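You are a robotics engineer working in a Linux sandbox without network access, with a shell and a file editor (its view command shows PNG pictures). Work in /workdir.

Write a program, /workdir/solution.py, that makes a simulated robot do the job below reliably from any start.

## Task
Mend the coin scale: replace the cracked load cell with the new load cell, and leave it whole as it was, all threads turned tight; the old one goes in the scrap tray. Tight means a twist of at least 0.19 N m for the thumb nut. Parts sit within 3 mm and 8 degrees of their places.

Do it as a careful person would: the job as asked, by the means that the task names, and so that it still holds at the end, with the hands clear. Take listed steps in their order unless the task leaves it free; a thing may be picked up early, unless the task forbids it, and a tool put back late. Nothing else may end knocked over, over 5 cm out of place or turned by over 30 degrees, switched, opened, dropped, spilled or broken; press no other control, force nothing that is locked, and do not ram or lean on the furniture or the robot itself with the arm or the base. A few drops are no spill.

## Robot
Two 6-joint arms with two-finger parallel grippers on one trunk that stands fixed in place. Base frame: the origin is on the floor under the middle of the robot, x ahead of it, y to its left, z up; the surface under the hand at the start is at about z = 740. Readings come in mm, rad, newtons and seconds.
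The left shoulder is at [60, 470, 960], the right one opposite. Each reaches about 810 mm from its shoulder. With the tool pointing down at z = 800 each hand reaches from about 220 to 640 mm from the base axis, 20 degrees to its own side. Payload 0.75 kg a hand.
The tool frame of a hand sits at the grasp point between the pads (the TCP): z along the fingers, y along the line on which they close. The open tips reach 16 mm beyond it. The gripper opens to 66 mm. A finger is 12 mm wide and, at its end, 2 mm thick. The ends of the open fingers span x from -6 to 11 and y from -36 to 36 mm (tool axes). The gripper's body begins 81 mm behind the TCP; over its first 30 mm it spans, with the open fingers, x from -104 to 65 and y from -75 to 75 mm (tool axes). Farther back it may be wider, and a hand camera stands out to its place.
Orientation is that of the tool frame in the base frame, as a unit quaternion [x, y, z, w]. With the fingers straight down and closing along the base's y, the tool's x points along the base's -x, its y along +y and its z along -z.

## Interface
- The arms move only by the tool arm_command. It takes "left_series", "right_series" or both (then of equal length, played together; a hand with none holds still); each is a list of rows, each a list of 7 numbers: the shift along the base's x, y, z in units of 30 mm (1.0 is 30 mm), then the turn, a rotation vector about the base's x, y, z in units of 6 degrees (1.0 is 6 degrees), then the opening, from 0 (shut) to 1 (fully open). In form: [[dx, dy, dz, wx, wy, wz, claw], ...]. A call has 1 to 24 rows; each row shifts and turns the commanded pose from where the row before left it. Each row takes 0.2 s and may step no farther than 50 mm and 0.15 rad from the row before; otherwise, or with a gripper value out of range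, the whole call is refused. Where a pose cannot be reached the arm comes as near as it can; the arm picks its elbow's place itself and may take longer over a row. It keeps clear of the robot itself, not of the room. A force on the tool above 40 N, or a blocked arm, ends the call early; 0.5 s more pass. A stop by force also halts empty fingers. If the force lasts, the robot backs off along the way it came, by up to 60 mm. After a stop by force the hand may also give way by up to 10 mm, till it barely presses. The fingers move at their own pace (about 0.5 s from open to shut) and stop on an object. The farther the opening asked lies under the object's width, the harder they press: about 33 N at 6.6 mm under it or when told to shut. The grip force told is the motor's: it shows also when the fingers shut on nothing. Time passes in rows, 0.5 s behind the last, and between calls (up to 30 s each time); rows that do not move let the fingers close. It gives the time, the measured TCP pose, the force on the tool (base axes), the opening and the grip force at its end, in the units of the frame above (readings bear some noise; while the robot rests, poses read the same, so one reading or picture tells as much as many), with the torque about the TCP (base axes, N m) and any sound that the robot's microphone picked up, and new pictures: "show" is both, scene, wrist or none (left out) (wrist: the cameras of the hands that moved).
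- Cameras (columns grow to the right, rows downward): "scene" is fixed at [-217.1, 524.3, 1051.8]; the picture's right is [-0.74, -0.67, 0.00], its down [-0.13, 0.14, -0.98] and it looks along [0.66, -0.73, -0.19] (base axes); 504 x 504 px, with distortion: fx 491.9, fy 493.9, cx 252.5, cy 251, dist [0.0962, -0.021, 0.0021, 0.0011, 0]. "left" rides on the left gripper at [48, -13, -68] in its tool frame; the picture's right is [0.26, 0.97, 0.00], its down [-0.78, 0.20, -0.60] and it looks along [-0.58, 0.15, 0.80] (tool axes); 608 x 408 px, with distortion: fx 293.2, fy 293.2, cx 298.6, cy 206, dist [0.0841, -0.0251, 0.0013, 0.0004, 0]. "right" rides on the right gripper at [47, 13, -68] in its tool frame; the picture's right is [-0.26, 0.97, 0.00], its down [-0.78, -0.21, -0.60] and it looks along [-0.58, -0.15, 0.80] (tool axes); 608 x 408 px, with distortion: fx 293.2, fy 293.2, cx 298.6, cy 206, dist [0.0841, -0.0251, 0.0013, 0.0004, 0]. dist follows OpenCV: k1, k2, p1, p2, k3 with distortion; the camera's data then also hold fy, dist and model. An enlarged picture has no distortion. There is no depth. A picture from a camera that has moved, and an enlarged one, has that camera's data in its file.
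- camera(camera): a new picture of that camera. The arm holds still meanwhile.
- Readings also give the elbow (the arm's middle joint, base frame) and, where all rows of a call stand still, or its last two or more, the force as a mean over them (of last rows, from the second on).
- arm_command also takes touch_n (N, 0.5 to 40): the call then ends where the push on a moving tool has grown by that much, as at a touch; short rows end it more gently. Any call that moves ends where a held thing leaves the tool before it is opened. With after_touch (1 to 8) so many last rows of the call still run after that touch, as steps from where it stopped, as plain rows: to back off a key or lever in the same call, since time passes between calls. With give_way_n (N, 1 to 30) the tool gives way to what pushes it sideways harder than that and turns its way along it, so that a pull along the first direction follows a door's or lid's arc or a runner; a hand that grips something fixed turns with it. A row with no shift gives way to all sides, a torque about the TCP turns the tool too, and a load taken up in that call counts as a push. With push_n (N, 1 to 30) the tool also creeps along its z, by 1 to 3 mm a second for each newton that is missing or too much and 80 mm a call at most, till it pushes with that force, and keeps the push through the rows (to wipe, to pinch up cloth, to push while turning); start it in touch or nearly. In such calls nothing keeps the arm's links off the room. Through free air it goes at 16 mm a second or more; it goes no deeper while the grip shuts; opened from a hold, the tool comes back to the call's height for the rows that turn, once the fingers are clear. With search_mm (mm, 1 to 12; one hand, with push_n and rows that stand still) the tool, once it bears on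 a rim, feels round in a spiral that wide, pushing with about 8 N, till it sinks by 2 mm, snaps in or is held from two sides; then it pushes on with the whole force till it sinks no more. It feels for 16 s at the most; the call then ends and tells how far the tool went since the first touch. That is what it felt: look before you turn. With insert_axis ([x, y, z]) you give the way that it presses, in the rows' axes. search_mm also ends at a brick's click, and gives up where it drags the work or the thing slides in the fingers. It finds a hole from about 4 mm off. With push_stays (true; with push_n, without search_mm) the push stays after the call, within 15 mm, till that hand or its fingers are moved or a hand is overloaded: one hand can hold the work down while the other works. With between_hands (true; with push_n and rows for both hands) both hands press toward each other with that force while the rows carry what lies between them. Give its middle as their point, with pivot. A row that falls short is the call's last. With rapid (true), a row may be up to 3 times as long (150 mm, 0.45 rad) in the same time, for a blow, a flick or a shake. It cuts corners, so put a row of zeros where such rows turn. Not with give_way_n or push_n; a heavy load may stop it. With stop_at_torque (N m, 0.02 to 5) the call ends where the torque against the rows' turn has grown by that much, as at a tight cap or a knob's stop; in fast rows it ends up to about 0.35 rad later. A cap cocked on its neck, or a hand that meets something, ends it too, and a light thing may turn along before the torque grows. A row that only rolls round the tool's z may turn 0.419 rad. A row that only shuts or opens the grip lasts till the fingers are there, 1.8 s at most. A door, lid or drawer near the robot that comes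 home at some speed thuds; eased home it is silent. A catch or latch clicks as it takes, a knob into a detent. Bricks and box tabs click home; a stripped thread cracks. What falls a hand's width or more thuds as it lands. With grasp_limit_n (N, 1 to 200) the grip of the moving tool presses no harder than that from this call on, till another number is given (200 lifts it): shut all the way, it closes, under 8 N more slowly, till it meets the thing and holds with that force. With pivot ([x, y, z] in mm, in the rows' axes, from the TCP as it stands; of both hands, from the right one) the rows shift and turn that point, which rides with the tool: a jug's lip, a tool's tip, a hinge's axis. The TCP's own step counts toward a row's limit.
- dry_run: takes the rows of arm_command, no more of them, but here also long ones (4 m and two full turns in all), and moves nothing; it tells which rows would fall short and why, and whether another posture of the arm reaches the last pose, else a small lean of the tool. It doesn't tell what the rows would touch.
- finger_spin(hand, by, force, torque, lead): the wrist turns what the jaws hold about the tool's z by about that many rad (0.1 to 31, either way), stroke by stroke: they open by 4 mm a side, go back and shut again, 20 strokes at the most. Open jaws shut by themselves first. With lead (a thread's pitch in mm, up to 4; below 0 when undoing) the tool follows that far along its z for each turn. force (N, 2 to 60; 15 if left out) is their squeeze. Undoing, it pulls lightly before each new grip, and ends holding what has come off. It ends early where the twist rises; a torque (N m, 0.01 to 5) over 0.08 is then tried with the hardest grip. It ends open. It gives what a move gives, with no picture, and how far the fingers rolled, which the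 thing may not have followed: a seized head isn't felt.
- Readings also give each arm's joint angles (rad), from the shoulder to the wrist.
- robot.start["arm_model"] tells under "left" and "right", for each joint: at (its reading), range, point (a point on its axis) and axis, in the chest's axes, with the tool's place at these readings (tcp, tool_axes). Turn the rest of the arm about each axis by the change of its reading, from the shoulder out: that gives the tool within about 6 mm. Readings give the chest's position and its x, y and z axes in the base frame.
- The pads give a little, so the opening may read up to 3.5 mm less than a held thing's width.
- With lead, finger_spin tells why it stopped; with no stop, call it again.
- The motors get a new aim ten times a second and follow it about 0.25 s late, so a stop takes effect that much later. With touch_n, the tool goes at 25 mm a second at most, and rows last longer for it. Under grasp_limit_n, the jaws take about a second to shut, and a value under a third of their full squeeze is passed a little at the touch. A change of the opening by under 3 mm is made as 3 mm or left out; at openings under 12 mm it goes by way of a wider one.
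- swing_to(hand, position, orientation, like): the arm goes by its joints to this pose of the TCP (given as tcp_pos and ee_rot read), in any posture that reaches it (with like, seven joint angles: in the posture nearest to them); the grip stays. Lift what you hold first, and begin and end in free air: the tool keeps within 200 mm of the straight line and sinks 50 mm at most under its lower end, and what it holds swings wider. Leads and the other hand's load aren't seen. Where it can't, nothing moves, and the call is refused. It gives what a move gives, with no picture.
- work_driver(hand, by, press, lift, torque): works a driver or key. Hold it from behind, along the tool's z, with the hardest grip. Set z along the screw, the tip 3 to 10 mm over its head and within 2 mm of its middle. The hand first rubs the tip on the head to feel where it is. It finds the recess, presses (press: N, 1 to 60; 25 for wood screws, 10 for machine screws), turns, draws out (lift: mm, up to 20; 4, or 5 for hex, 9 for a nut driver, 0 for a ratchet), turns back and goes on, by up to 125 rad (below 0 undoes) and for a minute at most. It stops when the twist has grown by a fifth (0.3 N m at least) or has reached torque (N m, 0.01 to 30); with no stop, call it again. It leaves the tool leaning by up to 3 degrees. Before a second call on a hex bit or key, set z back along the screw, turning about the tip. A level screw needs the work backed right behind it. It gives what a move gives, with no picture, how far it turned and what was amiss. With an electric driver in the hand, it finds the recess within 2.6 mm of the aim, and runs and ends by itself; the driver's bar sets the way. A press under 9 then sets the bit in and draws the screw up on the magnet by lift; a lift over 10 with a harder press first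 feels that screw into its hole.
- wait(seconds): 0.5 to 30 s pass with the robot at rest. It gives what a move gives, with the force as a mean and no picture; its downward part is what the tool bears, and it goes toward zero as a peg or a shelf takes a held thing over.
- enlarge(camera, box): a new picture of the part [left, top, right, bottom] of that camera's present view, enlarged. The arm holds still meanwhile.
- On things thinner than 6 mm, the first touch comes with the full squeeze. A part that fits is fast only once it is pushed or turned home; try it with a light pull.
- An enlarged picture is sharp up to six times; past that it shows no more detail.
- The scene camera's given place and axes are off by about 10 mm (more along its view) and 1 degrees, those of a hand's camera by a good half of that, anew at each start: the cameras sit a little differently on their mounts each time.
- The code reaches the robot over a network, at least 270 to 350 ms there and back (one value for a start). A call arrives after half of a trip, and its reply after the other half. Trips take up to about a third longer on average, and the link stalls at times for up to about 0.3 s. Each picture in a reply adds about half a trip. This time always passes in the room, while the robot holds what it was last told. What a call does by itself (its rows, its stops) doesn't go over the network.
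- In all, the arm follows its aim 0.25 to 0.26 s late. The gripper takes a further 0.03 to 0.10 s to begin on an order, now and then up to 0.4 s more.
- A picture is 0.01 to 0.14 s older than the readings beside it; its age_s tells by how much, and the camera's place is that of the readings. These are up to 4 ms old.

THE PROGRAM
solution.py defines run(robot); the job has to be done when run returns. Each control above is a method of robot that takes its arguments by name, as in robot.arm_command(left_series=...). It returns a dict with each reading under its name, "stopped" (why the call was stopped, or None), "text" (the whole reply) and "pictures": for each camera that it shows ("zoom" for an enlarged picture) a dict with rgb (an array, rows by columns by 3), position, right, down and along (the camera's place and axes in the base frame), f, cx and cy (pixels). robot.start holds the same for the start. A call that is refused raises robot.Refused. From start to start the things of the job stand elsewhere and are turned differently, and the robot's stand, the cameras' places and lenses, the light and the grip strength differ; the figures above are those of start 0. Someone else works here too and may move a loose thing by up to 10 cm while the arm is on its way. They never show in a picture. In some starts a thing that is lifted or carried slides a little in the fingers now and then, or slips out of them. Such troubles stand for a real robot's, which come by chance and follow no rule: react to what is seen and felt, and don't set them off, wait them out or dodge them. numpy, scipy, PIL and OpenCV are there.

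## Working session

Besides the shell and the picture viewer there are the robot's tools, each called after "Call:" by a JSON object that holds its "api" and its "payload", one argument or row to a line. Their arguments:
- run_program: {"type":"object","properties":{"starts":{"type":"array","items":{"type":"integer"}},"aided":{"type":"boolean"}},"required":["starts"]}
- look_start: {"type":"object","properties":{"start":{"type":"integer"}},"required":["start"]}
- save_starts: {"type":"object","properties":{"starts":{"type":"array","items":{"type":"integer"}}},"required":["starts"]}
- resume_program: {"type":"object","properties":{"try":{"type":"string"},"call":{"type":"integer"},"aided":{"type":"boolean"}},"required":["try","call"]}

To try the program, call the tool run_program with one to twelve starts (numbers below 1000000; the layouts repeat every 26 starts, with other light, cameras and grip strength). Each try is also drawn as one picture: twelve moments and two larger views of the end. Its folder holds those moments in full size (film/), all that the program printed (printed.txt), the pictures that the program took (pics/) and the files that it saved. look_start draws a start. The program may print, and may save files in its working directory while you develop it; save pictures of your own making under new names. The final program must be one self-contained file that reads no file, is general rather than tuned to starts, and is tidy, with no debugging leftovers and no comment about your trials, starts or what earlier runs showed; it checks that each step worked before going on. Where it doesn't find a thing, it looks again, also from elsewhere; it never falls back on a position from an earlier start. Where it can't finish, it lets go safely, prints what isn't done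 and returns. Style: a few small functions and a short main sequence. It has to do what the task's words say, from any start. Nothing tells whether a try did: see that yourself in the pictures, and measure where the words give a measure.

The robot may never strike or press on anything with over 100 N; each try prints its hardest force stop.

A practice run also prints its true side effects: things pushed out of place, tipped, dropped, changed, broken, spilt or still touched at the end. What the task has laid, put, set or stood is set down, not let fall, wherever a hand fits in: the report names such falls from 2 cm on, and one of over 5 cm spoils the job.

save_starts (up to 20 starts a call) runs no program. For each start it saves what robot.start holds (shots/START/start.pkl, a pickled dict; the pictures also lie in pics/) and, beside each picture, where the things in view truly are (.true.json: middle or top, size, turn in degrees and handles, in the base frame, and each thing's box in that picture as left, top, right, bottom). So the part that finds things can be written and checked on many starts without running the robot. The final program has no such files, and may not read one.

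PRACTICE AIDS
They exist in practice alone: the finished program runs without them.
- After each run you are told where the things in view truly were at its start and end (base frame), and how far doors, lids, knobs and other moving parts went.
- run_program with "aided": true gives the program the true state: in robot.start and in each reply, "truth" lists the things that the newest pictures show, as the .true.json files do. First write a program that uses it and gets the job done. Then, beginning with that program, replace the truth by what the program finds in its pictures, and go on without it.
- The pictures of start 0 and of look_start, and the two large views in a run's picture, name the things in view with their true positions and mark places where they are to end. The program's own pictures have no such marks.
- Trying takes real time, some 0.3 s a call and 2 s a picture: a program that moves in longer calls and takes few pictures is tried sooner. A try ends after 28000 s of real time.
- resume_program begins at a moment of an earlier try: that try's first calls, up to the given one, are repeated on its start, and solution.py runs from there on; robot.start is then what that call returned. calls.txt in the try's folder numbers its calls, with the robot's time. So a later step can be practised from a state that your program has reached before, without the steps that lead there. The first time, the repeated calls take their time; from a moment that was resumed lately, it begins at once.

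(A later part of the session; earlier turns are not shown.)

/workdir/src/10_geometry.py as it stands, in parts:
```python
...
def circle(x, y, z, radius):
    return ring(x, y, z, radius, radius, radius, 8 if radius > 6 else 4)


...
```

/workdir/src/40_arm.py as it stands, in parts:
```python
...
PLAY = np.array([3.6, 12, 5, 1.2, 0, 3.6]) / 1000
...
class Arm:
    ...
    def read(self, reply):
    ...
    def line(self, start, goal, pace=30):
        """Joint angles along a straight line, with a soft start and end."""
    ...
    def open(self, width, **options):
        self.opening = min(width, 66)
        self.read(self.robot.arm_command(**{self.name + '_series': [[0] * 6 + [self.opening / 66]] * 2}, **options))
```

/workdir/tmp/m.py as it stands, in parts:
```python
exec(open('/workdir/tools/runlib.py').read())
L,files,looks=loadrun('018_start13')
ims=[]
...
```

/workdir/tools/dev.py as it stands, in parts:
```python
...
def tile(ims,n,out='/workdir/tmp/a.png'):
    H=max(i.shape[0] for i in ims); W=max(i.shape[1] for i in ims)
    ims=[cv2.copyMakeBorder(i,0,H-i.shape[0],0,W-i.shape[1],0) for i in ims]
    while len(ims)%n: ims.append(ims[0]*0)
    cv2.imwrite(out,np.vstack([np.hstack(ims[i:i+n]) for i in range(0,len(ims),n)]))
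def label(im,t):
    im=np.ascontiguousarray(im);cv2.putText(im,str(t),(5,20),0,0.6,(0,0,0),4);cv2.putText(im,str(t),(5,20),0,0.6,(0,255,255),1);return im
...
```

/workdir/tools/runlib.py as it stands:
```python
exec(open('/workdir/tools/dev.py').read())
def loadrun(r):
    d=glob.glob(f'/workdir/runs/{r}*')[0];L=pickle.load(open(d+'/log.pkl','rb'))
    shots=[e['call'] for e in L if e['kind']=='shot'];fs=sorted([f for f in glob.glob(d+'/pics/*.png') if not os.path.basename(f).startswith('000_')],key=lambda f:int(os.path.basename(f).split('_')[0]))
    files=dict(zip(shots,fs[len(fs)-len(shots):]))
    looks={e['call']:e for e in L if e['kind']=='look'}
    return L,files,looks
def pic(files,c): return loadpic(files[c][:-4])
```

View /workdir/tmp/a.png

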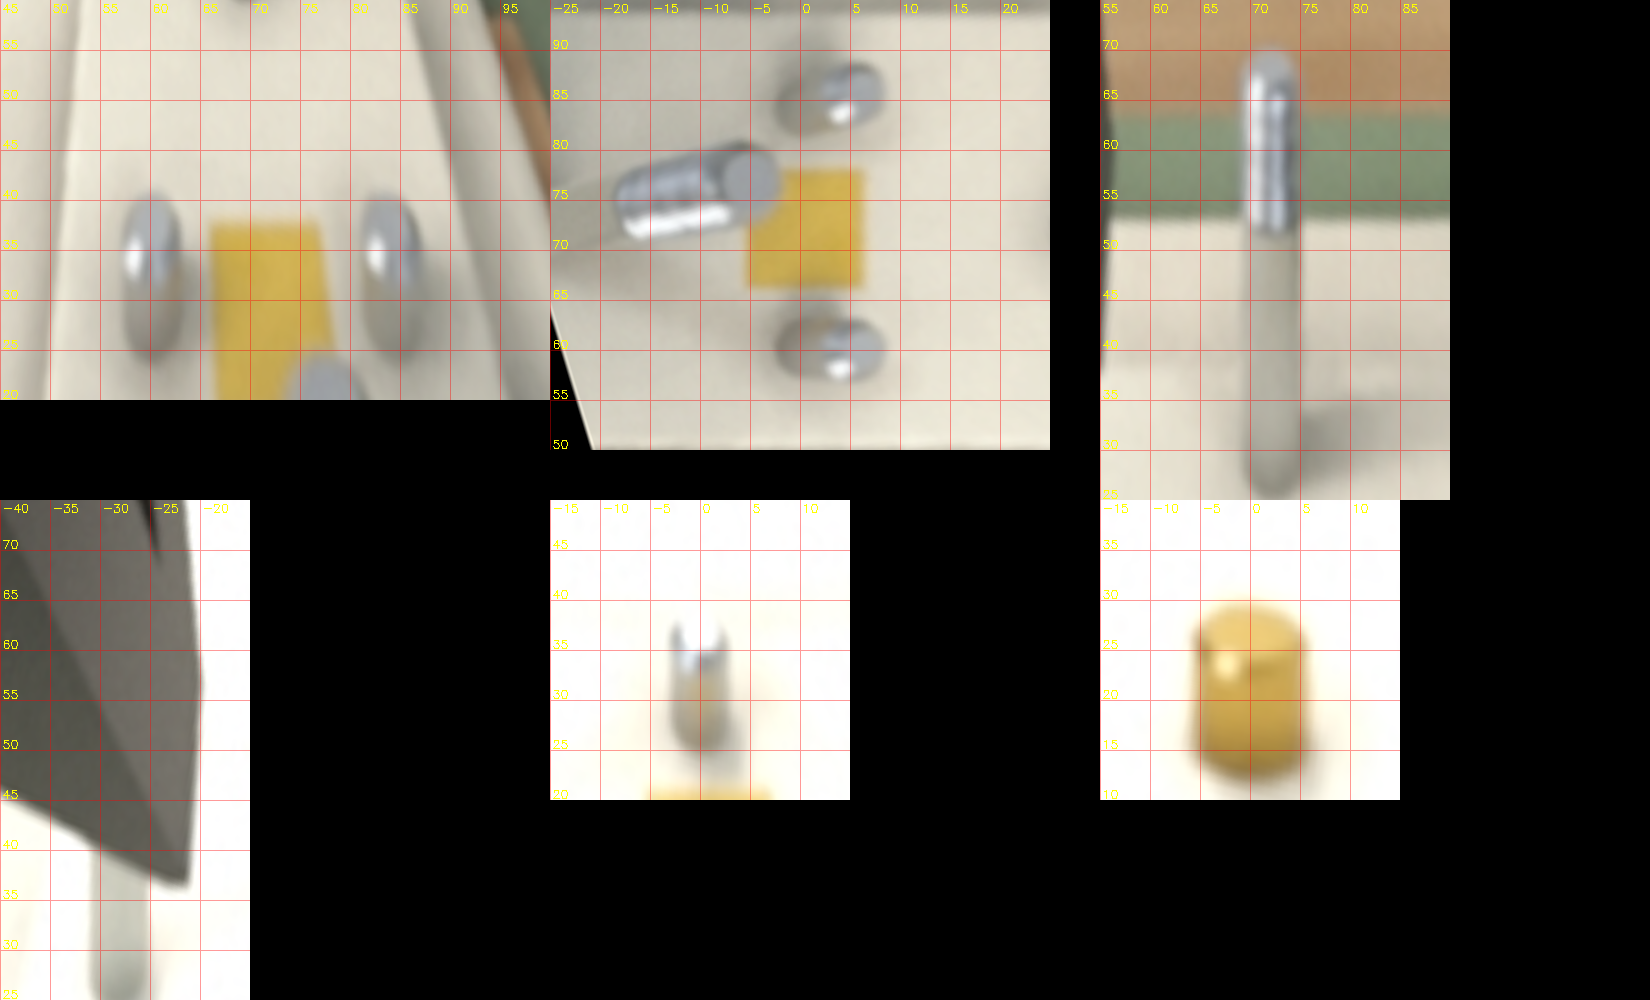

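```bash
cd /workdir; cat > tmp/j.py <<'E'
exec(open('/workdir/tools/runlib.py').read())
np.set_printoptions(suppress=True,precision=1,linewidth=220)
L,files,looks=loadrun(sys.argv[1]);a,b=int(sys.argv[2]),int(sys.argv[3])
last=None
for e in L:
    if e['kind']=='move':
        if last is not None and a<=e['call']<=b and last['hand']==e['hand']:
            print(e['call'],'F' if e['free'] else 'g','n%2d'%e['n'],'q',e['q'].round(2).tolist(),'daim',(e['aim']-last['aim'])[[0,1,2,3,4]]*1000,'q-aim',(e['q']-e['aim'])*1000,'sag',e['sag']*1000,'lag',e['lag'][:3]*1000)
        last=e
E
python3 tmp/j.py 018_start0 163 226
```

```text
166 F n54 q [0.81, 1.06, 0.51, -0.06, 1.51, -2.81] daim [  45.4  345.7 -854.7  129.7  579.1] q-aim [-5.2 19.4  4.2 -0.5  1.8 10.2] sag [ 0.  -4.7  8.3 -0.2 -2.6 -4.6] lag [ 3.6 12.  -5. ]
168 F n 2 q [0.81, 1.08, 0.52, -0.06, 1.49, -2.82] daim [  1.   18.3  16.    3.  -21.9] q-aim [-5.1 15.5 -5.2 -2.2 -3.2  6.4] sag [ 0.9 -2.1  7.7  0.5  0.9 -3.5] lag [ 3.6 12.   5. ]
169 F n 1 q [0.81, 1.08, 0.53, -0.06, 1.49, -2.82] daim [1.  1.9 0.7 0.5 2.7] q-aim [-4.6 21.1  4.8 -1.6 -3.5 -0.5] sag [ 0.9 -4.4  1.5  0.4  2.5 -2.4] lag [ 3.6 12.   5. ]
170 F n 1 q [0.81, 1.07, 0.51, -0.06, 1.5, -2.82] daim [  0.1 -15.  -15.7  -0.7   1.3] q-aim [-4.3 28.4  5.8 -1.7  1.7 -1.7] sag [ 0.8 -2.3  4.4  0.8 -0.  -2.1] lag [ 3.6 -0.4 -5. ]
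172 F n 3 q [0.81, 1.09, 0.56, -0.06, 1.45, -2.82] daim [ -4.6  19.   52.    2.5 -47.9] q-aim [ 0.8 24.2 -1.4 -3.6 -1.2  1.3] sag [-0.2 -6.3  3.9  1.7  0.7 -2.2] lag [ 0. 12.  5.]
173 F n 1 q [0.81, 1.08, 0.56, -0.06, 1.45, -2.82] daim [ -4.4 -27.6   1.    0.4   0.1] q-aim [ 5.1 45.8  0.1 -1.6 -1.6  2.2] sag [-1.  -7.3  2.8  0.9  1.2 -3.3] lag [ -3.6 -10.8   5. ]
174 F n 1 q [0.81, 1.08, 0.55, -0.06, 1.45, -2.82] daim [-0.8 -2.3 -5.9 -3.2  0.4] q-aim [ 5.9 42.6 -0.2  1.2  5.3  8. ] sag [-1.7 -5.   5.5  0.4 -2.7 -4. ] lag [ -3.6 -12.    0. ]
175 F n 1 q [0.81, 1.08, 0.57, -0.06, 1.44, -2.82] daim [-0.7 13.5  7.9 -0.7 -4. ] q-aim [ 5.6 32.1 10.8  2.3 -8.3  6.5] sag [-1.9 -4.5 -3.  -0.5  3.9 -3.4] lag [-3.6 -0.8  5. ]
176 F n 1 q [0.81, 1.08, 0.54, -0.06, 1.45, -2.83] daim [ -0.1   1.6 -18.   -1.1   6.4] q-aim [ 5.  31.5 -2.3  2.3  2.  -1.9] sag [-1.6 -4.9  7.5 -0.8  0.3 -0.3] lag [-3.6  0.7 -5. ]
178 F n 1 q [0.81, 1.09, 0.56, -0.06, 1.45, -2.83] daim [-0.8  8.  10.7  4.6  4.8] q-aim [ 5.8 26.5  7.8 -2.3 -7.7 -5.4] sag [-2.  -5.5 -0.4  0.3  4.7  1. ] lag [-3.6  6.5  5. ]
179 F n 1 q [0.81, 1.08, 0.53, -0.06, 1.46, -2.82] daim [ -0.2  -5.  -17.    0.9   3.8] q-aim [ 5.7 25.6 -4.5 -2.4  6.6  1.4] sag [-2.1 -2.8  9.8  0.8 -2.1 -2.6] lag [-3.6  2.5 -5. ]
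180 F n 1 q [0.81, 1.09, 0.55, -0.06, 1.45, -2.82] daim [ 0.1 11.8 21.6  0.1 -7.8] q-aim [ 5.7 26.9 -8.3 -3.3  0.6  5. ] sag [-2.1 -8.2 10.2  1.6 -1.2 -1.9] lag [-3.6 12.   5. ]
182 g n 7 q [0.81, 1.1, 0.54, -0.05, 1.47, -2.31] daim [  0.  -16.5 -13.8   0.7   3.9] q-aim [  7.6  48.3  -5.8   1.1  11.8 -16. ] sag [-2.1 -8.2 10.2  1.6 -1.2 -1.9] lag [-3.6 -1.3 -5. ]
183 g n14 q [0.81, 1.07, 0.59, -0.06, 1.44, 2.75] daim [  6.1 -15.4  19.5  -5.4 -13.3] q-aim [ -1.   38.4  20.4   1.7   1.6 -11.4] sag [-2.1 -8.2 10.2  1.6 -1.2 -1.9] lag [ 1.3 -7.  -5. ]
185 F n15 q [0.81, 1.09, 0.56, -0.06, 1.45, -2.82] daim [ 3.   6.1  8.7 -1.3  0.4] q-aim [ -3.5  50.  -11.7  -2.6   4.7   6.2] sag [ -0.9 -15.   12.4   2.9  -3.3  -2.3] lag [ 3.6 -3.4  5. ]
187 F n 1 q [0.81, 1.06, 0.58, -0.06, 1.44, -2.81] daim [ -0.8 -33.3  35.6   7.4 -20.9] q-aim [ -2.7  58.2 -28.2  -2.   14.7  -4.4] sag [ -0.9 -17.5  23.2   1.6 -10.1  -0.5] lag [  3.6 -12.    5. ]
188 F n 1 q [0.81, 1.06, 0.59, -0.06, 1.43, -2.81] daim [ 0.1 -1.7  9.1 -4.  -5.7] q-aim [ -2.8  56.3 -24.2   1.9  10.9  -5.2] sag [ -0.8 -17.4  25.1   0.2 -10.6   0.8] lag [  3.6 -12.    5. ]
190 g n15 q [0.81, 1.05, 0.61, -0.06, 1.41, 2.77] daim [-0.7  0.7 -3.4 -1.3 -1.8] q-aim [-1.4 43.9 -0.9  3.4  1.  -4.5] sag [ -0.8 -17.4  25.1   0.2 -10.6   0.8] lag [ 3.  -8.6 -2.9]
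192 F n15 q [0.81, 1.07, 0.59, -0.06, 1.43, -2.81] daim [  2.2  18.4 -13.5  -3.   13.9] q-aim [-3.  48.8 -8.   1.4  3.1  9.4] sag [ -0.7 -18.6  16.1  -0.   -6.1  -3.2] lag [ 3.6 -2.2  5. ]
194 F n 1 q [0.81, 1.05, 0.61, -0.06, 1.42, -2.81] daim [ -4.8 -20.8   8.4   5.7  -5.4] q-aim [ 2.9 44.9 -1.3 -5.2  1.9  0.2] sag [ -2.1 -11.    8.5   2.4  -3.6  -1.8] lag [  0.1 -12.    5. ]
196 g n15 q [0.81, 1.05, 0.6, -0.06, 1.43, 2.77] daim [ -1.4   7.9 -12.3  -0.    1.6] q-aim [  2.1  40.4   1.4  -0.1   8.1 -11.9] sag [ -2.1 -11.    8.5   2.4  -3.6  -1.8] lag [ 0.2 -9.2 -1.7]
198 F n15 q [0.81, 1.07, 0.59, -0.06, 1.43, -2.8] daim [ 4.8 15.8 -6.3 -3.1  8.6] q-aim [-2.9 43.1  2.   1.  -2.5 12.5] sag [ -1.3 -13.2   3.5   1.1   0.1  -6.1] lag [ 3.6 -1.3  5. ]
200 F n 1 q [0.81, 1.05, 0.6, -0.06, 1.43, -2.81] daim [ -0.3 -18.4   4.    0.8  -3. ] q-aim [-2.6 44.4  5.9  0.  -2.1  6.1] sag [-1.1 -8.5 -0.9  1.1  1.3 -3.9] lag [  3.6 -12.    5. ]
202 g n15 q [0.81, 1.06, 0.59, -0.06, 1.44, 2.76] daim [-1.5  5.4 -8.1  0.2  0.5] q-aim [ -0.1  41.6   2.9   0.2   7.5 -14.1] sag [-1.1 -8.5 -0.9  1.1  1.3 -3.9] lag [ 2.2 -8.8 -0.7]
204 F n15 q [0.81, 1.08, 0.57, -0.06, 1.45, -2.81] daim [ 2.4 14.1 -5.5 -2.1  8.8] q-aim [-3.1 50.8 -8.8  2.7  7.3 10. ] sag [ -0.7 -16.9   6.2  -0.5  -3.9  -5.4] lag [ 3.5 -1.3  5. ]
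207 g n15 q [0.81, 1.05, 0.61, -0.05, 1.42, 2.77] daim [ -6.8 -28.7  24.6   6.2 -17.2] q-aim [ 2.8 52.9  6.1  0.6  0.  -7.4] sag [ -0.7 -16.9   6.2  -0.5  -3.9  -5.4] lag [ -0.7 -10.1   0.1]
209 F n15 q [0.81, 1.06, 0.58, -0.06, 1.44, -2.8] daim [ 5.4 17.7 -8.6 -7.   9.1] q-aim [ -2.3  46.  -16.    0.7   7.5  15.6] sag [ -0.1 -19.2  13.4   0.1  -6.1  -9.4] lag [2.1 1.9 5. ]
211 F n 1 q [0.81, 1.04, 0.6, -0.06, 1.43, -2.81] daim [ -0.2 -22.8  13.    6.3  -5.2] q-aim [ -1.7  47.7 -12.   -6.4   7.8   9.8] sag [ -0.4 -12.9  13.8   3.2  -7.1  -7.5] lag [  2.2 -12.    5. ]
212 F n 1 q [0.81, 1.04, 0.61, -0.06, 1.43, -2.81] daim [-1.3 30.7 -0.   2.8 -0.7] q-aim [-0.3 17.7 -4.8 -3.6  1.6 -1.2] sag [-0.7 -6.8  9.7  2.7 -3.8 -4.4] lag [ 1.2 12.   5. ]
213 F n 1 q [0.81, 1.05, 0.6, -0.05, 1.43, -2.81] daim [ -1.8   6.3 -14.3  -2.9   3.4] q-aim [ 0.7 19.6  5.2  2.   2.2 -5.4] sag [-0.5 -5.4  8.1  0.6 -2.9 -0.7] lag [-0.3 12.  -5. ]
215 g n15 q [0.81, 1.05, 0.6, -0.06, 1.43, 2.77] daim [  0.2 -17.8   5.6  -2.    0.8] q-aim [ 1.2 36.2 -0.  -0.1  0.4 -9.3] sag [-0.5 -5.4  8.1  0.6 -2.9 -0.7] lag [-0.1 -5.1  1.2]
217 F n15 q [0.81, 1.07, 0.59, -0.06, 1.43, -2.8] daim [ 3.2 12.9 -4.1 -2.9  5. ] q-aim [ 0.9 47.2 -5.   0.  -1.2 11.5] sag [ -1.9 -14.7   7.5   1.   -0.5  -5. ] lag [2.  0.8 5. ]
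219 F n 1 q [0.81, 1.04, 0.61, -0.06, 1.43, -2.81] daim [ -8.  -28.1   9.    4.9  -7.2] q-aim [ 8.6 42.8  0.8 -3.6 -0.9  7.9] sag [-3.7 -8.1  3.8  1.8  0.3 -4.6] lag [ -3.6 -12.    5. ]
220 F n 1 q [0.81, 1.05, 0.6, -0.06, 1.43, -2.81] daim [ -1.7  31.3 -14.9   0.7   1.9] q-aim [ 9.1 16.2  7.7 -3.2  2.2  5.2] sag [-4.8 -3.9  4.2  1.9 -1.2 -4.3] lag [-3.6 12.  -5. ]
221 F n 1 q [0.81, 1.05, 0.59, -0.06, 1.43, -2.81] daim [-1.   4.4  0.8  0.  -1.2] q-aim [ 9.9 15.9  0.2 -4.8 -0.1  3.2] sag [-5.7 -2.1  8.4  2.9 -0.4 -4. ] lag [-3.6 12.  -4.2]
223 g n15 q [0.81, 1.04, 0.61, -0.05, 1.42, 2.76] daim [  1.5 -18.2  11.6  -1.1   1. ] q-aim [  6.7  23.2   3.7   4.3  -6.1 -11.1] sag [-5.7 -2.1  8.4  2.9 -0.4 -4. ] lag [-0.9 -6.2  2.5]
225 F n15 q [0.81, 1.08, 0.58, -0.06, 1.44, -2.8] daim [  5.3  13.8 -10.6  -2.1  10.5] q-aim [  0.9  48.7 -11.8   1.6   2.3  17.6] sag [ -4.9 -13.4  11.7   0.9  -1.5 -10. ] lag [ 3.5 -0.7  5. ]
```

```bash
cd /workdir; python3 -c "import matplotlib; print(matplotlib.__version__)"; cat > tmp/j2.py <<'E'
exec(open('/workdir/tools/runlib.py').read())
W,H=460,330
rows=[]
for r in ('018_start13','018_start0','018_start6','018_start2'):
    L,_,_=loadrun(r);M=[e for e in L if e['kind']=='move' and e['free'] and not e['stop']]
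    row=[]
    for j,(xr,yr) in ((1,((-700,-200),(-10,65))),(2,((-400,-100),(-25,35))),(0,((0,1.2),(-15,15))),(4,((-3.2,3.2),(-15,15)))):
        im=np.full((H,W,3),255,np.uint8)
        for y in range(-20,70,10):
            v=int((yr[1]-y)/(yr[1]-yr[0])*H);cv2.line(im,(0,v),(W,v),(220,220,220));cv2.putText(im,str(y),(0,v),0,0.4,(0,0,0))
        for e in M:
            d=(e['q']-e['aim'])*1000
            x=e['J'][2,j] if j in(1,2) else abs(e['q'][0]) if j==0 else e['q'][5];y=d[j]+(0.5*(d[2]-8) if j==1 and e['q'][2]<0.8 else 0)
            if j==4: y=d[1]+d[2]+d[4]-(d[1]+d[2])*1 if e['q'][2]>0.8 else 99
            if j==2 and e['q'][2]<0.8: continue
            f=e['lag'][j]/(PLAY[j]+1e-9);c=(0,0,255) if f>0.95 else (255,0,0) if f<-0.95 else (0,170,0)
            p=(int((x-xr[0])/(xr[1]-xr[0])*W),int((yr[1]-y)/(yr[1]-yr[0])*H))
            if e['opts'].get('rapid'): cv2.drawMarker(im,p,c,cv2.MARKER_TILTED_CROSS,8)
            else: cv2.circle(im,p,3,c,-1 if e['hand']=='left' else 1)
        row.append(label(im,r[4:]+' j%d'%j))
    rows+=row
tile(rows,4)
E
python3 tmp/j2.py
```

```text
Traceback (most recent call last):
  File "<string>", line 1, in <module>
    import matplotlib; print(matplotlib.__version__)
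    ^^^^^^^^^^^^^^^^^
ModuleNotFoundError: No module named 'matplotlib'
```

View /workdir/tmp/a.png

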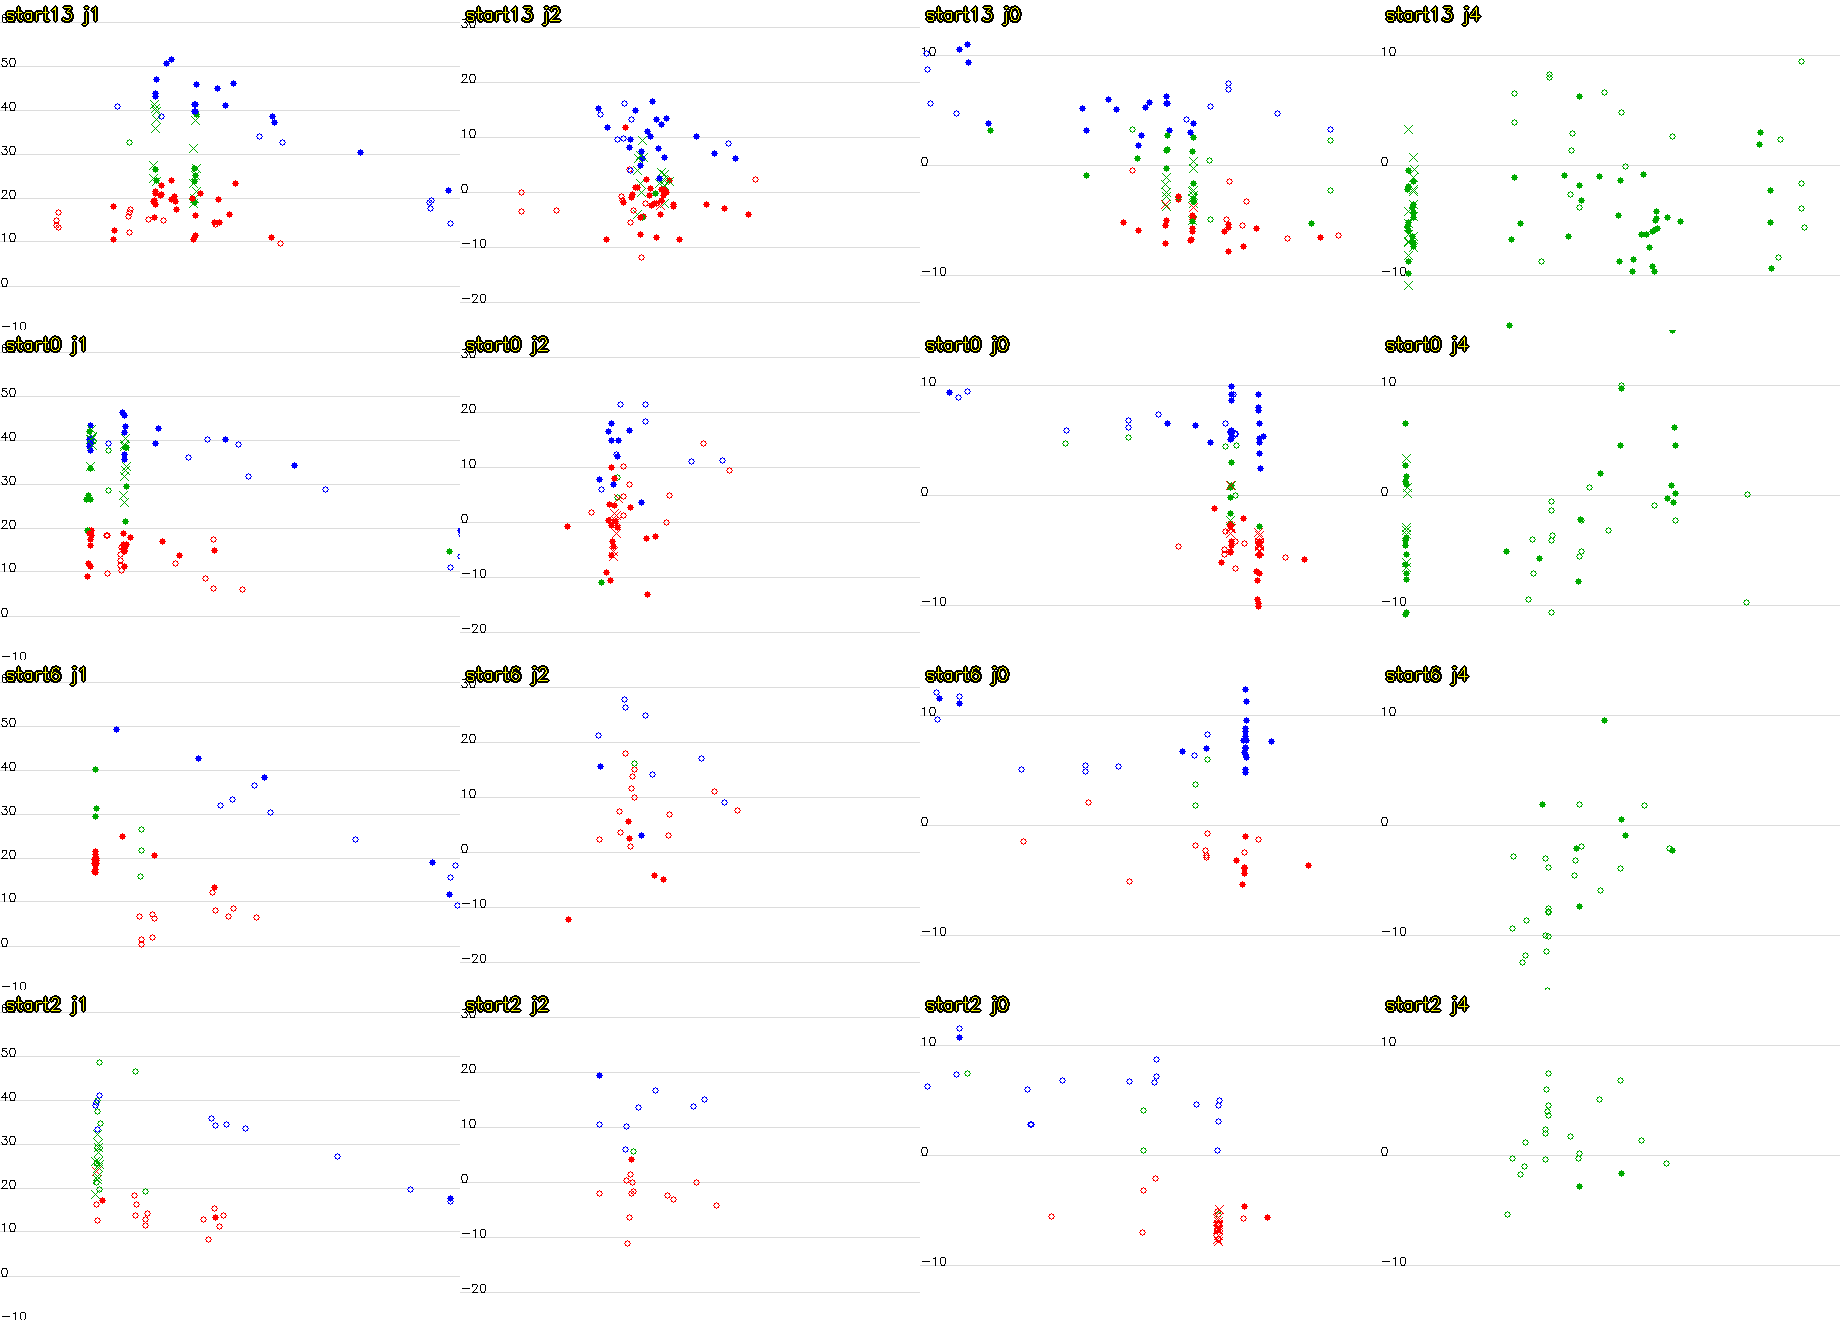

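```bash
cd /workdir; cat > tmp/j3.py <<'E'
exec(open('/workdir/tools/runlib.py').read())
np.set_printoptions(suppress=True,precision=1,linewidth=220)
for r in ('018_start13','018_start0','018_start6','018_start2'):
    L,_,_=loadrun(r);M=[e for e in L if e['kind']=='move' and not e['stop']]
    for hand in ('left','right'):
        A=[e for e in M if e['hand']==hand and e['free']]
        tau=np.array([e['J'][:3].T@e['F']/1000+np.radians(e['J'][3:]).T@e['M'] for e in A]);d=np.array([e['q']-e['aim'] for e in A]);lev=np.array([e['J'][2] for e in A]);ok=np.array([e['q'][2]>0.7 for e in A])
        out=[]
        for j in range(6):
            Xm=np.c_[tau[:,j],lev[:,j]/1000,np.ones(len(A))][ok];c=np.linalg.lstsq(Xm,d[ok,j]*1000,rcond=None)[0];res=d[ok,j]*1000-Xm@c
            out.append('j%d k=%.0f droop %.0f c %.1f res %.1f sdtau %.2f'%(j,1000/c[0],c[1],c[2],res.std(),tau[ok,j].std()))
        print(r,hand,ok.sum(),' | '.join(out))
    for i,e in enumerate(M):
        if not e['free'] and e['n']==1 and not M[i-1]['free']:
            e=M[i-1];print('   setdown',e['call'],'err',e['J'][:3]@(e['q']-e['goal']),'F',e['F'],'q-aim',(e['q']-e['aim'])*1000,'tau',e['J'][:3].T@e['F']/1000+np.radians(e['J'][3:]).T@e['M'],'lever',e['J'][2,1].round())
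E
python3 tmp/j3.py
```

```text
018_start13 left 72 j0 k=259 droop 0 c -1.2 res 4.5 sdtau 0.29 | j1 k=113 droop -1 c 26.0 res 8.4 sdtau 0.76 | j2 k=245 droop -13 c -0.9 res 4.7 sdtau 1.08 | j3 k=-957 droop -70 c -1.6 res 3.2 sdtau 0.12 | j4 k=-3346 droop -4 c -4.8 res 4.2 sdtau 0.69 | j5 k=9 droop 115075 c 0.9 res 4.7 sdtau 0.05
018_start13 right 21 j0 k=1344 droop 0 c 1.7 res 4.9 sdtau 0.32 | j1 k=1005 droop -0 c 20.9 res 10.1 sdtau 0.72 | j2 k=199 droop 23 c 11.4 res 4.9 sdtau 1.39 | j3 k=-126 droop -194 c 1.6 res 3.4 sdtau 0.13 | j4 k=-528 droop -147 c -1.1 res 4.7 sdtau 1.00 | j5 k=13 droop 751078 c 2.2 res 5.8 sdtau 0.05
   setdown 55 err [2.6 0.2 3.5] F [ 0.7 -2.4  8.5] q-aim [-6.3  9.8 -9.6 -3.6 12.1  9.3] tau [-1.1 -3.9 -1.8  0.1  0.1  0.1] lever -525.0
   setdown 73 err [-0.7  1.2  3.4] F [-3.4  2.9 16.6] q-aim [ -8.2   1.8  -4.5   6.6  12.1 -12. ] tau [-0.1 -5.6 -1.3  0.   1.1 -0.1] lever -406.0
   setdown 154 err [-0.3  0.2  4.6] F [-6.8  3.  10. ] q-aim [ 2.8  8.7  1.4 -0.2  7.2  2.7] tau [ 0.4 -3.   0.8  0.1  1.6 -0. ] lever -463.0
   setdown 228 err [ 1.3 -0.2  3.8] F [-5.7  3.5  9.6] q-aim [-2.3 16.6  1.  -0.1  3.8  3.8] tau [-0.3 -3.5  0.1 -0.1  1.4  0. ] lever -517.0
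   setdown 243 err [ 0.5 -0.5  3.4] F [-8.   0.4  7.1] q-aim [ 6.6 14.4  3.9 -5.   1.4  7.3] tau [ 0.4 -1.7  1.6  0.1  1.5  0.1] lever -446.0
   setdown 260 err [-0.3 -1.4  2.9] F [ 0.7 -0.2 10.2] q-aim [ -4.5  21.7 -15.9   2.4   8.2  -4.4] tau [-0.3 -5.2 -2.7 -0.1  0.   0. ] lever -516.0
   setdown 280 err [-1.  -1.3  6.6] F [-4.1 -5.1 17.8] q-aim [-5.7 -7.7 -0.8  3.2 18.9 -7. ] tau [-0.2 -5.6 -0.7 -0.1  1.5 -0.1] lever -396.0
018_start0 left 36 j0 k=142 droop 0 c -1.1 res 6.1 sdtau 0.34 | j1 k=201 droop -31 c 12.9 res 10.3 sdtau 0.81 | j2 k=312 droop -75 c -18.0 res 6.6 sdtau 1.40 | j3 k=-288 droop -78 c -0.4 res 3.7 sdtau 0.13 | j4 k=1814 droop -67 c -1.6 res 5.5 sdtau 1.04 | j5 k=9 droop 73419 c 2.6 res 5.3 sdtau 0.05
018_start0 right 23 j0 k=107 droop 0 c 2.9 res 5.1 sdtau 0.31 | j1 k=177 droop -9 c 15.3 res 10.4 sdtau 0.76 | j2 k=383 droop 5 c 12.0 res 4.8 sdtau 1.34 | j3 k=213 droop -22 c -1.8 res 3.5 sdtau 0.16 | j4 k=1733 droop -74 c -3.4 res 4.1 sdtau 0.98 | j5 k=10 droop 43352 c 3.7 res 4.2 sdtau 0.06
   setdown 56 err [0.6 0.  3. ] F [-6.4 -3.3  6. ] q-aim [ 6.6  2.7 17.  -7.1  2.5 16.1] tau [ 0.1 -1.4  1.4  0.   1.5  0.1] lever -472.0
   setdown 76 err [2.9 0.7 2.5] F [-4.6 -1.3  6.2] q-aim [  4.2   6.3   9.1   3.9  -2.5 -12.9] tau [ 0.3 -1.8  0.5 -0.1  1.  -0. ] lever -439.0
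   setdown 159 err [1.7 1.4 4.2] F [-7.7  7.6  9.2] q-aim [-6.2  3.9  6.6  2.6  7.5 -7.7] tau [-0.3 -2.7  1.5 -0.1  2.  -0.1] lever -525.0
018_start6 left 7 j0 k=56 droop 0 c 6.9 res 3.9 sdtau 0.20 | j1 k=-39 droop -82 c -5.5 res 6.1 sdtau 0.38 | j2 k=260 droop 31 c 12.6 res 5.2 sdtau 1.66 | j3 k=81 droop -40 c -3.0 res 1.5 sdtau 0.11 | j4 k=-2823 droop -110 c -0.0 res 4.1 sdtau 1.28 | j5 k=11 droop 150796 c 4.7 res 3.4 sdtau 0.06
018_start6 right 22 j0 k=127 droop 0 c 2.6 res 4.6 sdtau 0.24 | j1 k=136 droop 27 c 26.1 res 9.5 sdtau 0.65 | j2 k=167 droop -55 c -1.9 res 4.0 sdtau 1.32 | j3 k=305 droop -61 c -3.1 res 2.0 sdtau 0.14 | j4 k=-337 droop 14 c -6.1 res 3.7 sdtau 0.83 | j5 k=12 droop 115979 c 4.0 res 2.9 sdtau 0.07
   setdown 55 err [ 0.6 -1.6  2. ] F [-5.7 -4.   8.5] q-aim [-5.3  2.7  8.3 -3.5 -0.7 -1.2] tau [-0.4 -2.4  0.9 -0.   1.4 -0.1] lever -446.0
   setdown 73 err [ 2.1 -0.2  2. ] F [-2.1 -2.4  8.6] q-aim [-1.8  2.3  4.9 -5.4 -6.5  3.3] tau [-0.7 -3.2 -0.8 -0.1  0.4 -0. ] lever -422.0
018_start2 left 3 j0 k=-0 droop 0 c 146.3 res 114.7 sdtau 0.04 | j1 k=-2 droop -1909 c -516.5 res 0.0 sdtau 0.34 | j2 k=-14 droop -13553 c -4016.3 res 0.0 sdtau 1.65 | j3 k=-4 droop 19855 c 44.6 res 0.0 sdtau 0.14 | j4 k=24 droop 6070 c 34.4 res 0.0 sdtau 0.95 | j5 k=-0 droop -644943482 c 950.2 res 0.0 sdtau 0.06
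018_start2 right 20 j0 k=126 droop 0 c 3.6 res 4.7 sdtau 0.28 | j1 k=302 droop 7 c 23.3 res 9.9 sdtau 0.84 | j2 k=236 droop 72 c 22.4 res 4.1 sdtau 1.54 | j3 k=282 droop -69 c -4.8 res 2.6 sdtau 0.15 | j4 k=16211 droop -3 c 1.8 res 3.1 sdtau 1.04 | j5 k=12 droop 1408632 c 5.2 res 3.2 sdtau 0.06
   setdown 62 err [-1.5 -0.6  2.3] F [-1.5 -0.2 10.8] q-aim [  5.1   2.6   3.2 -13.2   8.6  18. ] tau [ 0.1 -4.3 -1.5  0.   0.8  0.1] lever -472.0
   setdown 78 err [ 0.4 -0.6  4.2] F [-1.8  0.1 10.1] q-aim [  8.1   3.4  -4.2 -13.9   7.5  18.6] tau [ 0.1 -3.9 -1.3  0.   0.7  0.1] lever -457.0
```

```bash
cd /workdir; sed -n '/snapshot scoop/,/snapshot carrier/p' runs/018_start13/log.txt | cut -c1-210; sed -n '/snapshot plate/,/snapshot old/p' runs/018_start13/log.txt | cut -c1-210; grep -h 'scale .* miss' runs/018*/log.txt | sed 's/.*miss \[//; s/\].*//' | python3 -c "
import sys,numpy as np
a=np.array([[float(x) for x in l.split()] for l in sys.stdin]);print(len(a),np.percentile(np.abs(a),[50,90,97],axis=0).round(2))"
```

```text
[59 140s] === snapshot scoop
[59 140s] ROUTE scoop carrier left lean 0 grip at [-0.  -0.  21.9] x [-0. -1. -0.] from [  0. -25.  50.   0.   0.   0.] to [-56. 172.   0.   0.   0.   0.] whole
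[61 148s] move right 30 to [-167.42 -550.56  220.36] err [ 1.36  2.4   1.45  0.73 -0.83  0.24] dq [-0.9 -7.   0.7 13.9 -7.8 -9.5] F [3.  0.7 0.5] M [ 0.03 -0.06  0.01] w 65.9  
[63 158s] move left 42 to [ -0.01 -25.01 102.9 ] err [ 2.54  2.24  0.19 -0.27  0.09 -0.08] dq [-7.4 -2.3  3.7  4.5 -3.9 -9.5] F [-6.5  7.7 -1. ] M [-0.02 -0.07 -0.08] w 44.0  
[64 158s]   scale left share 0.69 miss [-0.2  -0.53 -2.04  0.69 -0.72 -0.25] sd [0.13 0.13 0.16 0.09 0.07 0.07] 
[65 160s] move left 2 to [ -0.01 -25.    91.95] err [ 0.38  0.24  0.35 -0.04 -0.02  0.25] dq [-0.8 -0.7  0.2  0.2 -0.2  3.5] F [-2.9  2.1  1.3] M [ 0.   -0.07 -0.07] w 44.0  
[66 160s]   scale left share 0.70 miss [-2.11  1.34 -2.59  0.39  0.61 -0.1 ] sd [0.12 0.12 0.15 0.08 0.07 0.06] REFUSED
[66 160s]   scale not seen, share 0.70 967
[67 163s] move left 3 to [ -0.02 -24.99  71.98] err [ 0.18 -0.87  1.41  0.04  0.24  0.08] dq [ -0.1   6.3 -17.1   2.6  14.2   0.8] F [ 1.  -0.5  2. ] M [0.08 0.   0.04] w 44.0  
[68 164s] open left 0 -> 29.6 33.2 F [0.7 0.7 5. ] M [0.03 0.02 0.05] at [ -0.26 -25.96  71.8 ]
[69 166s] move left 6 to [ -0.27 -25.95  94.89] err [-1.31  0.82 -5.58  0.49  0.14 -0.22] dq [ 2.   5.9  7.5 -4.2 -5.4 -1.2] F [ 1.1 -0.4 -3.2] M [-0.06  0.04  0.01] w 29.6  
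[70 166s]   scale left share 0.75 miss [ 1.03  0.24  0.04 -0.06  0.29  0.21] sd [0.32 0.41 0.17 0.17 0.18 0.15] 
[70 166s]   spot scoop carrier held True share 0.75 n 125 moved [-0.58 -0.18 -1.19  0.24  0.7   0.18] at [ -1.37 -24.05  66.27   0.75   0.95   0.04]
[71 171s] move left 17 to [-56.38 171.3   35.58] err [-1.97  1.41 -0.89  0.15  0.17 -0.32] dq [-0.  -1.6  7.4 -0.8 -1.8 -5. ] F [ 0.4 -0.5  1.9] M [0.03 0.05 0.05] w 29.6  
[72 171s]   scale not seen, share 0.00 0
[72 171s]   spot scoop carrier held True share 0.73 n 125 moved [-0.21 -0.   -0.02  0.07  0.78  0.09] at [-58.72 173.4   11.68   0.08   1.08  -0.15]
[73 174s] move left 5 to [-56.07 171.35  20.02] err [-0.61  1.19  3.37 -0.04  0.2   0.16] dq [-2.8 -9.8  2.6  4.1  9.6 -3.3] F [-3.4  2.9 16.6] M [-0.15  0.43 -0.14] w 29.6  
[74 175s] move left 1 to [-56.68 172.54  23.39] err [ 0.  -0.1  0.1  0.  -0.   0. ] dq [ 0.2 -0.1 -0.2 -0.   0.4  0.2] F [ 1.5 -0.1  8.7] M [-0.08  0.24 -0.08] w 29.6  
[75 176s] open left 42 -> 42.5 0.1 F [ 1.9 -0.2  2.1] M [ 0.06  0.04 -0.02] at [-57.89 172.54  22.5 ]
[76 178s] move left 3 to [-57.89 172.54  51.51] err [-1.39  1.13 -1.84  0.19  0.31  0.11] dq [-0.5  3.   3.   0.1  0.4  1.3] F [ 0.   1.4 -3.4] M [ 0.03 -0.03  0.  ] w 42.5  
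[77 178s]   scale not seen, share 0.00 0
[77 178s]   spot scoop carrier  True share 0.77 n 125 moved [-0.63 -0.37 -0.84 -0.06  2.19 -0.14] at [-57.32 172.8   -0.46  -0.11   2.39   0.02]
[77 178s] === snapshot carrier
[247 509s] === snapshot plate
[247 509s] ROUTE cracked load cell left lean 0 grip at [-0.  22.  21.9] x [-0. -1. -0.] from [ 0. 27. 28.  0.  0.  0.] to [-140.  -32.    0.    0.    0.  180.] half
[249 521s] move left 38 to [-0.06 49.03 93.41] err [ 1.48  1.03  1.47 -0.21 -0.21  0.34] dq [-3.5 -4.2  2.5  0.4 -3.5  2.3] F [-2.9  1.1  2.1] M [-0.01 -0.01 -0.03] w 36.3  
[250 521s]   scale left share 0.67 miss [-0.05  0.48 -1.04  0.43  0.23  0.16] sd [0.14 0.22 0.16 0.16 0.09 0.09] 
[251 523s] move left 2 to [ 0.   48.97 82.46] err [ 1.07 -0.41  2.19 -0.08 -0.19  0.01] dq [-0.3 -1.8 -4.4 -1.2  2.8  0.2] F [ 0.3 -0.6  3.2] M [0.07 0.02 0.  ] w 36.3  
[252 523s]   scale left share 0.68 miss [ 0.42 -0.64  0.7   0.02 -0.03 -0.1 ] sd [0.13 0.16 0.15 0.12 0.08 0.09] 
[253 525s] move left 5 to [-0.05 49.01 49.96] err [ 0.55 -0.47  0.64 -0.01  0.02 -0.25] dq [-0.1  1.5 -5.2  0.4  3.9 -4.6] F [1.1 0.7 1.9] M [ 0.08  0.08 -0.03] w 36.3  
[254 527s] open left 0 -> 21.5 33.1 F [-1.1  1.8  2.9] M [-0.08 -0.1  -0.01] at [ 0.2  48.54 50.21]
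[255 529s] move left 6 to [ 0.17 48.55 74.24] err [-2.38  1.58 -6.48  0.58  0.38  0.01] dq [ 2.   8.3  7.8 -3.6 -4.4  3.6] F [ 0.2 -0.9 -5. ] M [-0.02 -0.01 -0.03] w 21.5  
[256 529s]   scale left share 0.64 miss [ 3.01 -0.61  0.03  0.    1.72  0.1 ] sd [0.32 0.36 0.18 0.39 0.2  0.13] 
[256 529s]   spot cracked load cell held True share 0.72 n 183 moved [-1.91  0.23 -1.03  0.27  5.31 -0.21] at [-3.37 28.49 44.19  0.87  6.26 -0.19]
[258 540s] move left 45 to [-141.09  -52.96   35.55] err [ 0.17  0.45 -0.62  0.2   0.05  0.17] dq [-0.4  2.3 -2.1 -1.1  3.   3.3] F [ 0.7 -0.9  0.8] M [ 0.02 -0.01  0.02] w 21.5  
[259 540s]   scale left share 0.83 miss [-2.04 -1.96 -1.53  0.34 -1.98  0.72] sd [ 0.87 11.9   0.76  1.49  0.74  1.27] 
[259 540s]   spot cracked load cell held True share 0.74 n 225 moved [ 1.89  0.04  0.83 -0.14 -5.02  0.1 ] at [-143.33  -31.19   12.52    0.01   -4.31 -179.58]
[260 543s] move left 5 to [-139.9   -53.33   19.54] err [-0.3  -1.46  2.84  0.    0.08  0.01] dq [ 1.5 -1.5 -8.1  1.3 10.3  1.1] F [ 0.7 -0.2 10.2] M [0.12 0.03 0.01] w 21.5  
[261 544s] move left 1 to [-140.2   -54.79   22.38] err [ 0.  -0.   0.1  0.  -0.   0. ] dq [ 0.  -0.2 -0.  -0.   0.2  0. ] F [-0.6  2.5  6.6] M [-0.21 -0.01 -0.05] w 21.5  
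[262 546s] open left 34 -> 33.7 0.0 F [-0.6  3.2  0.8] M [-0.05 -0.01 -0.02] at [-141.09  -53.37   20.31]
[263 547s] move left 4 to [-141.04  -53.37   61.81] err [-0.39  1.02 -3.3   0.17  0.15  0.1 ] dq [-0.6  4.5  3.8  0.9 -4.4  0.7] F [ 0.8 -0.9 -3.4] M [-0.04  0.   -0.01] w 33.7  
[264 547s]   scale left share 0.84 miss [-1.71 -2.08  0.12  0.89 -0.78  0.8 ] sd [0.44 1.73 0.68 0.99 0.35 0.76] 
[264 547s]   spot cracked load cell  True share 0.81 n 240 moved [ 0.13  0.57  0.82 -0.32  1.46  0.2 ] at [-140.37  -34.01    0.68   -0.35    1.35 -179.83]
[264 547s] ROUTE cracked load cell right lean 0 grip at [-0.  22.  21.9] x [-0. -1. -0.] from [-140.37  -34.01    0.68   -0.35    1.35 -179.83] to [-115.4  -250.56    0.03   -0.82    1.54  179.94] whole
[266 555s] move left 25 to [-204.53  368.37  220.45] err [-2.03 -1.49 -2.26 -0.04 -0.66 -0.47] dq [ 10.1 -13.2  16.5  -0.8 -14.7   2. ] F [ 3.8 -1.   0.9] M [-0.06 -0.06  0.04] w 33.7  
[269 568s] move right 53 to [-140.82  -56.15   65.93] err [ 1.53 -2.2  -2.74 -0.09  0.19  0.45] dq [ -5.2   0.9   7.8   2.6  -6.1 -13.8] F [-4.2 -7.2  1.3] M [0.08 0.01 0.03] w 35.9  
[270 568s]   scale right share 0.82 miss [-1.78  1.43 -1.38  0.37 -2.05  0.3 ] sd [0.35 2.12 0.57 1.15 0.32 0.7 ] 
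[270 568s]   spot cracked load cell  True share 0.80 n 249 moved [ 1.24 -0.24 -1.33 -0.15 -3.01  0.34] at [-141.58  -33.77   -0.68   -0.5    -1.66 -179.48]
[271 570s] move right 2 to [-140.73  -56.     53.47] err [ 0.27  1.73  0.22  0.2  -0.   -0.06] dq [ 0.4  4.1 -8.9  1.7  1.6  1. ] F [1.4 1.8 0.7] M [-0.07 -0.01 -0.04] w 35.9  
[272 571s] move right 1 to [-140.75  -55.96   53.51] err [-0.62  0.28 -2.    0.05  0.27 -0.05] dq [-0.4  4.1 -0.9  4.7 -1.7 -1. ] F [ 3.4  5.1 -0.6] M [ 0.06 -0.05 -0.05] w 35.9  
[273 571s]   scale right share 0.79 miss [-1.74 -2.37 -1.91  1.7  -2.03  0.83] sd [0.64 2.24 0.5  1.43 0.47 0.82] 
[273 571s]   spot cracked load cell  True share 0.79 n 249 moved [-0.22 -0.   -0.8  -0.08  0.66  0.12] at [-141.38  -33.76   -1.49   -0.59   -1.   -179.36]
[274 574s] move right 4 to [-140.75  -56.     20.23] err [ 0.57 -0.07  2.4  -0.19  0.14 -0.24] dq [-1.2  0.1 -8.7  0.4 12.7  3.3] F [0.6 1.9 1.2] M [-0.06  0.04 -0.03] w 35.9  
[275 575s] open right 0 -> 21.5 33.3 F [3.2 5.6 6.5] M [-0.12 -0.01 -0.12] at [-139.86  -56.27   21.56]
[276 577s] move right 6 to [-139.86  -56.28   45.59] err [-1.17 -2.95 -6.08 -0.66  0.14  0.08] dq [ 0.6  5.8 10.2 -3.5 -4.8  0.1] F [ 1.9  2.6 -4.4] M [ 0.01 -0.04  0.05] w 21.5  
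[277 577s]   scale right share 0.80 miss [-2.21  2.46 -1.2  -0.45 -2.55 -0.25] sd [0.86 2.27 0.47 1.36 0.64 0.92] 
[277 577s]   spot cracked load cell held True share 0.75 n 222 moved [-1.34  0.14  0.87 -0.24  2.21  0.24] at [-140.84  -36.63   16.38   -0.16    1.33 -178.99]
[278 582s] move right 17 to [-115.95 -273.26   34.84] err [-2.2  -1.55 -2.65  0.15  0.12  0.33] dq [ -0.6   0.3  12.4   5.  -12.7 -10.2] F [0.  1.5 0.6] M [-0.07  0.05 -0.02] w 21.5  
[279 582s]   scale not seen, share 0.00 0
[279 582s]   spot cracked load cell held True share 0.78 n 223 moved [ 0.07  0.04 -0.    0.21 -0.31 -0.03] at [-118.22 -252.42   10.04   -0.77    0.63 -179.84]
[280 585s] move right 4 to [-115.77 -272.97   19.16] err [-0.84 -1.36  6.65 -0.3   0.17 -0.07] dq [ -0.2 -17.3   0.9  -3.   22.2   3.4] F [-4.1 -5.1 17.8] M [-0.15  0.19  0.12] w 21.5  
[281 586s] move right 1 to [-116.62 -274.34   25.81] err [ 0.1  0.1  0.2 -0.  -0.  -0. ] dq [ 0.  -0.2 -0.6 -0.1  0.8  0.1] F [1.7 0.8 7.1] M [ 0.   -0.13  0.01] w 21.5  
[282 587s] open right 34 -> 33.7 0.1 F [-0.5 -1.7  1.2] M [ 0.04 -0.06  0.03] at [-118.27 -275.49   25.38]
[283 589s] move right 4 to [-118.27 -275.5    66.88] err [-0.34 -1.71  0.12 -0.38  0.11 -0.19] dq [-0.8 -0.8  1.  -4.6  5.7  5.5] F [-0.3 -0.5 -2. ] M [ 0.06 -0.02  0.06] w 33.7  
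[284 589s]   scale not seen, share 0.00 0
[284 589s]   spot cracked load cell  True share 0.81 n 236 moved [ 0.95 -0.55 -0.87  0.26 -4.07  0.13] at [-117.22 -251.48    2.68   -0.26   -2.7  -179.99]
[284 589s] === snapshot old
187 [[0.45 0.4  0.52 0.13 0.15 0.12]
 [2.65 2.04 2.05 0.71 0.68 0.38]
 [5.21 3.54 3.29 1.55 2.   0.74]]
```

```bash
cd /workdir; N=2 K=1.6 python3 tools/show.py 018_start13 64 66 252 256 259 273
```

```text
(no output)
```

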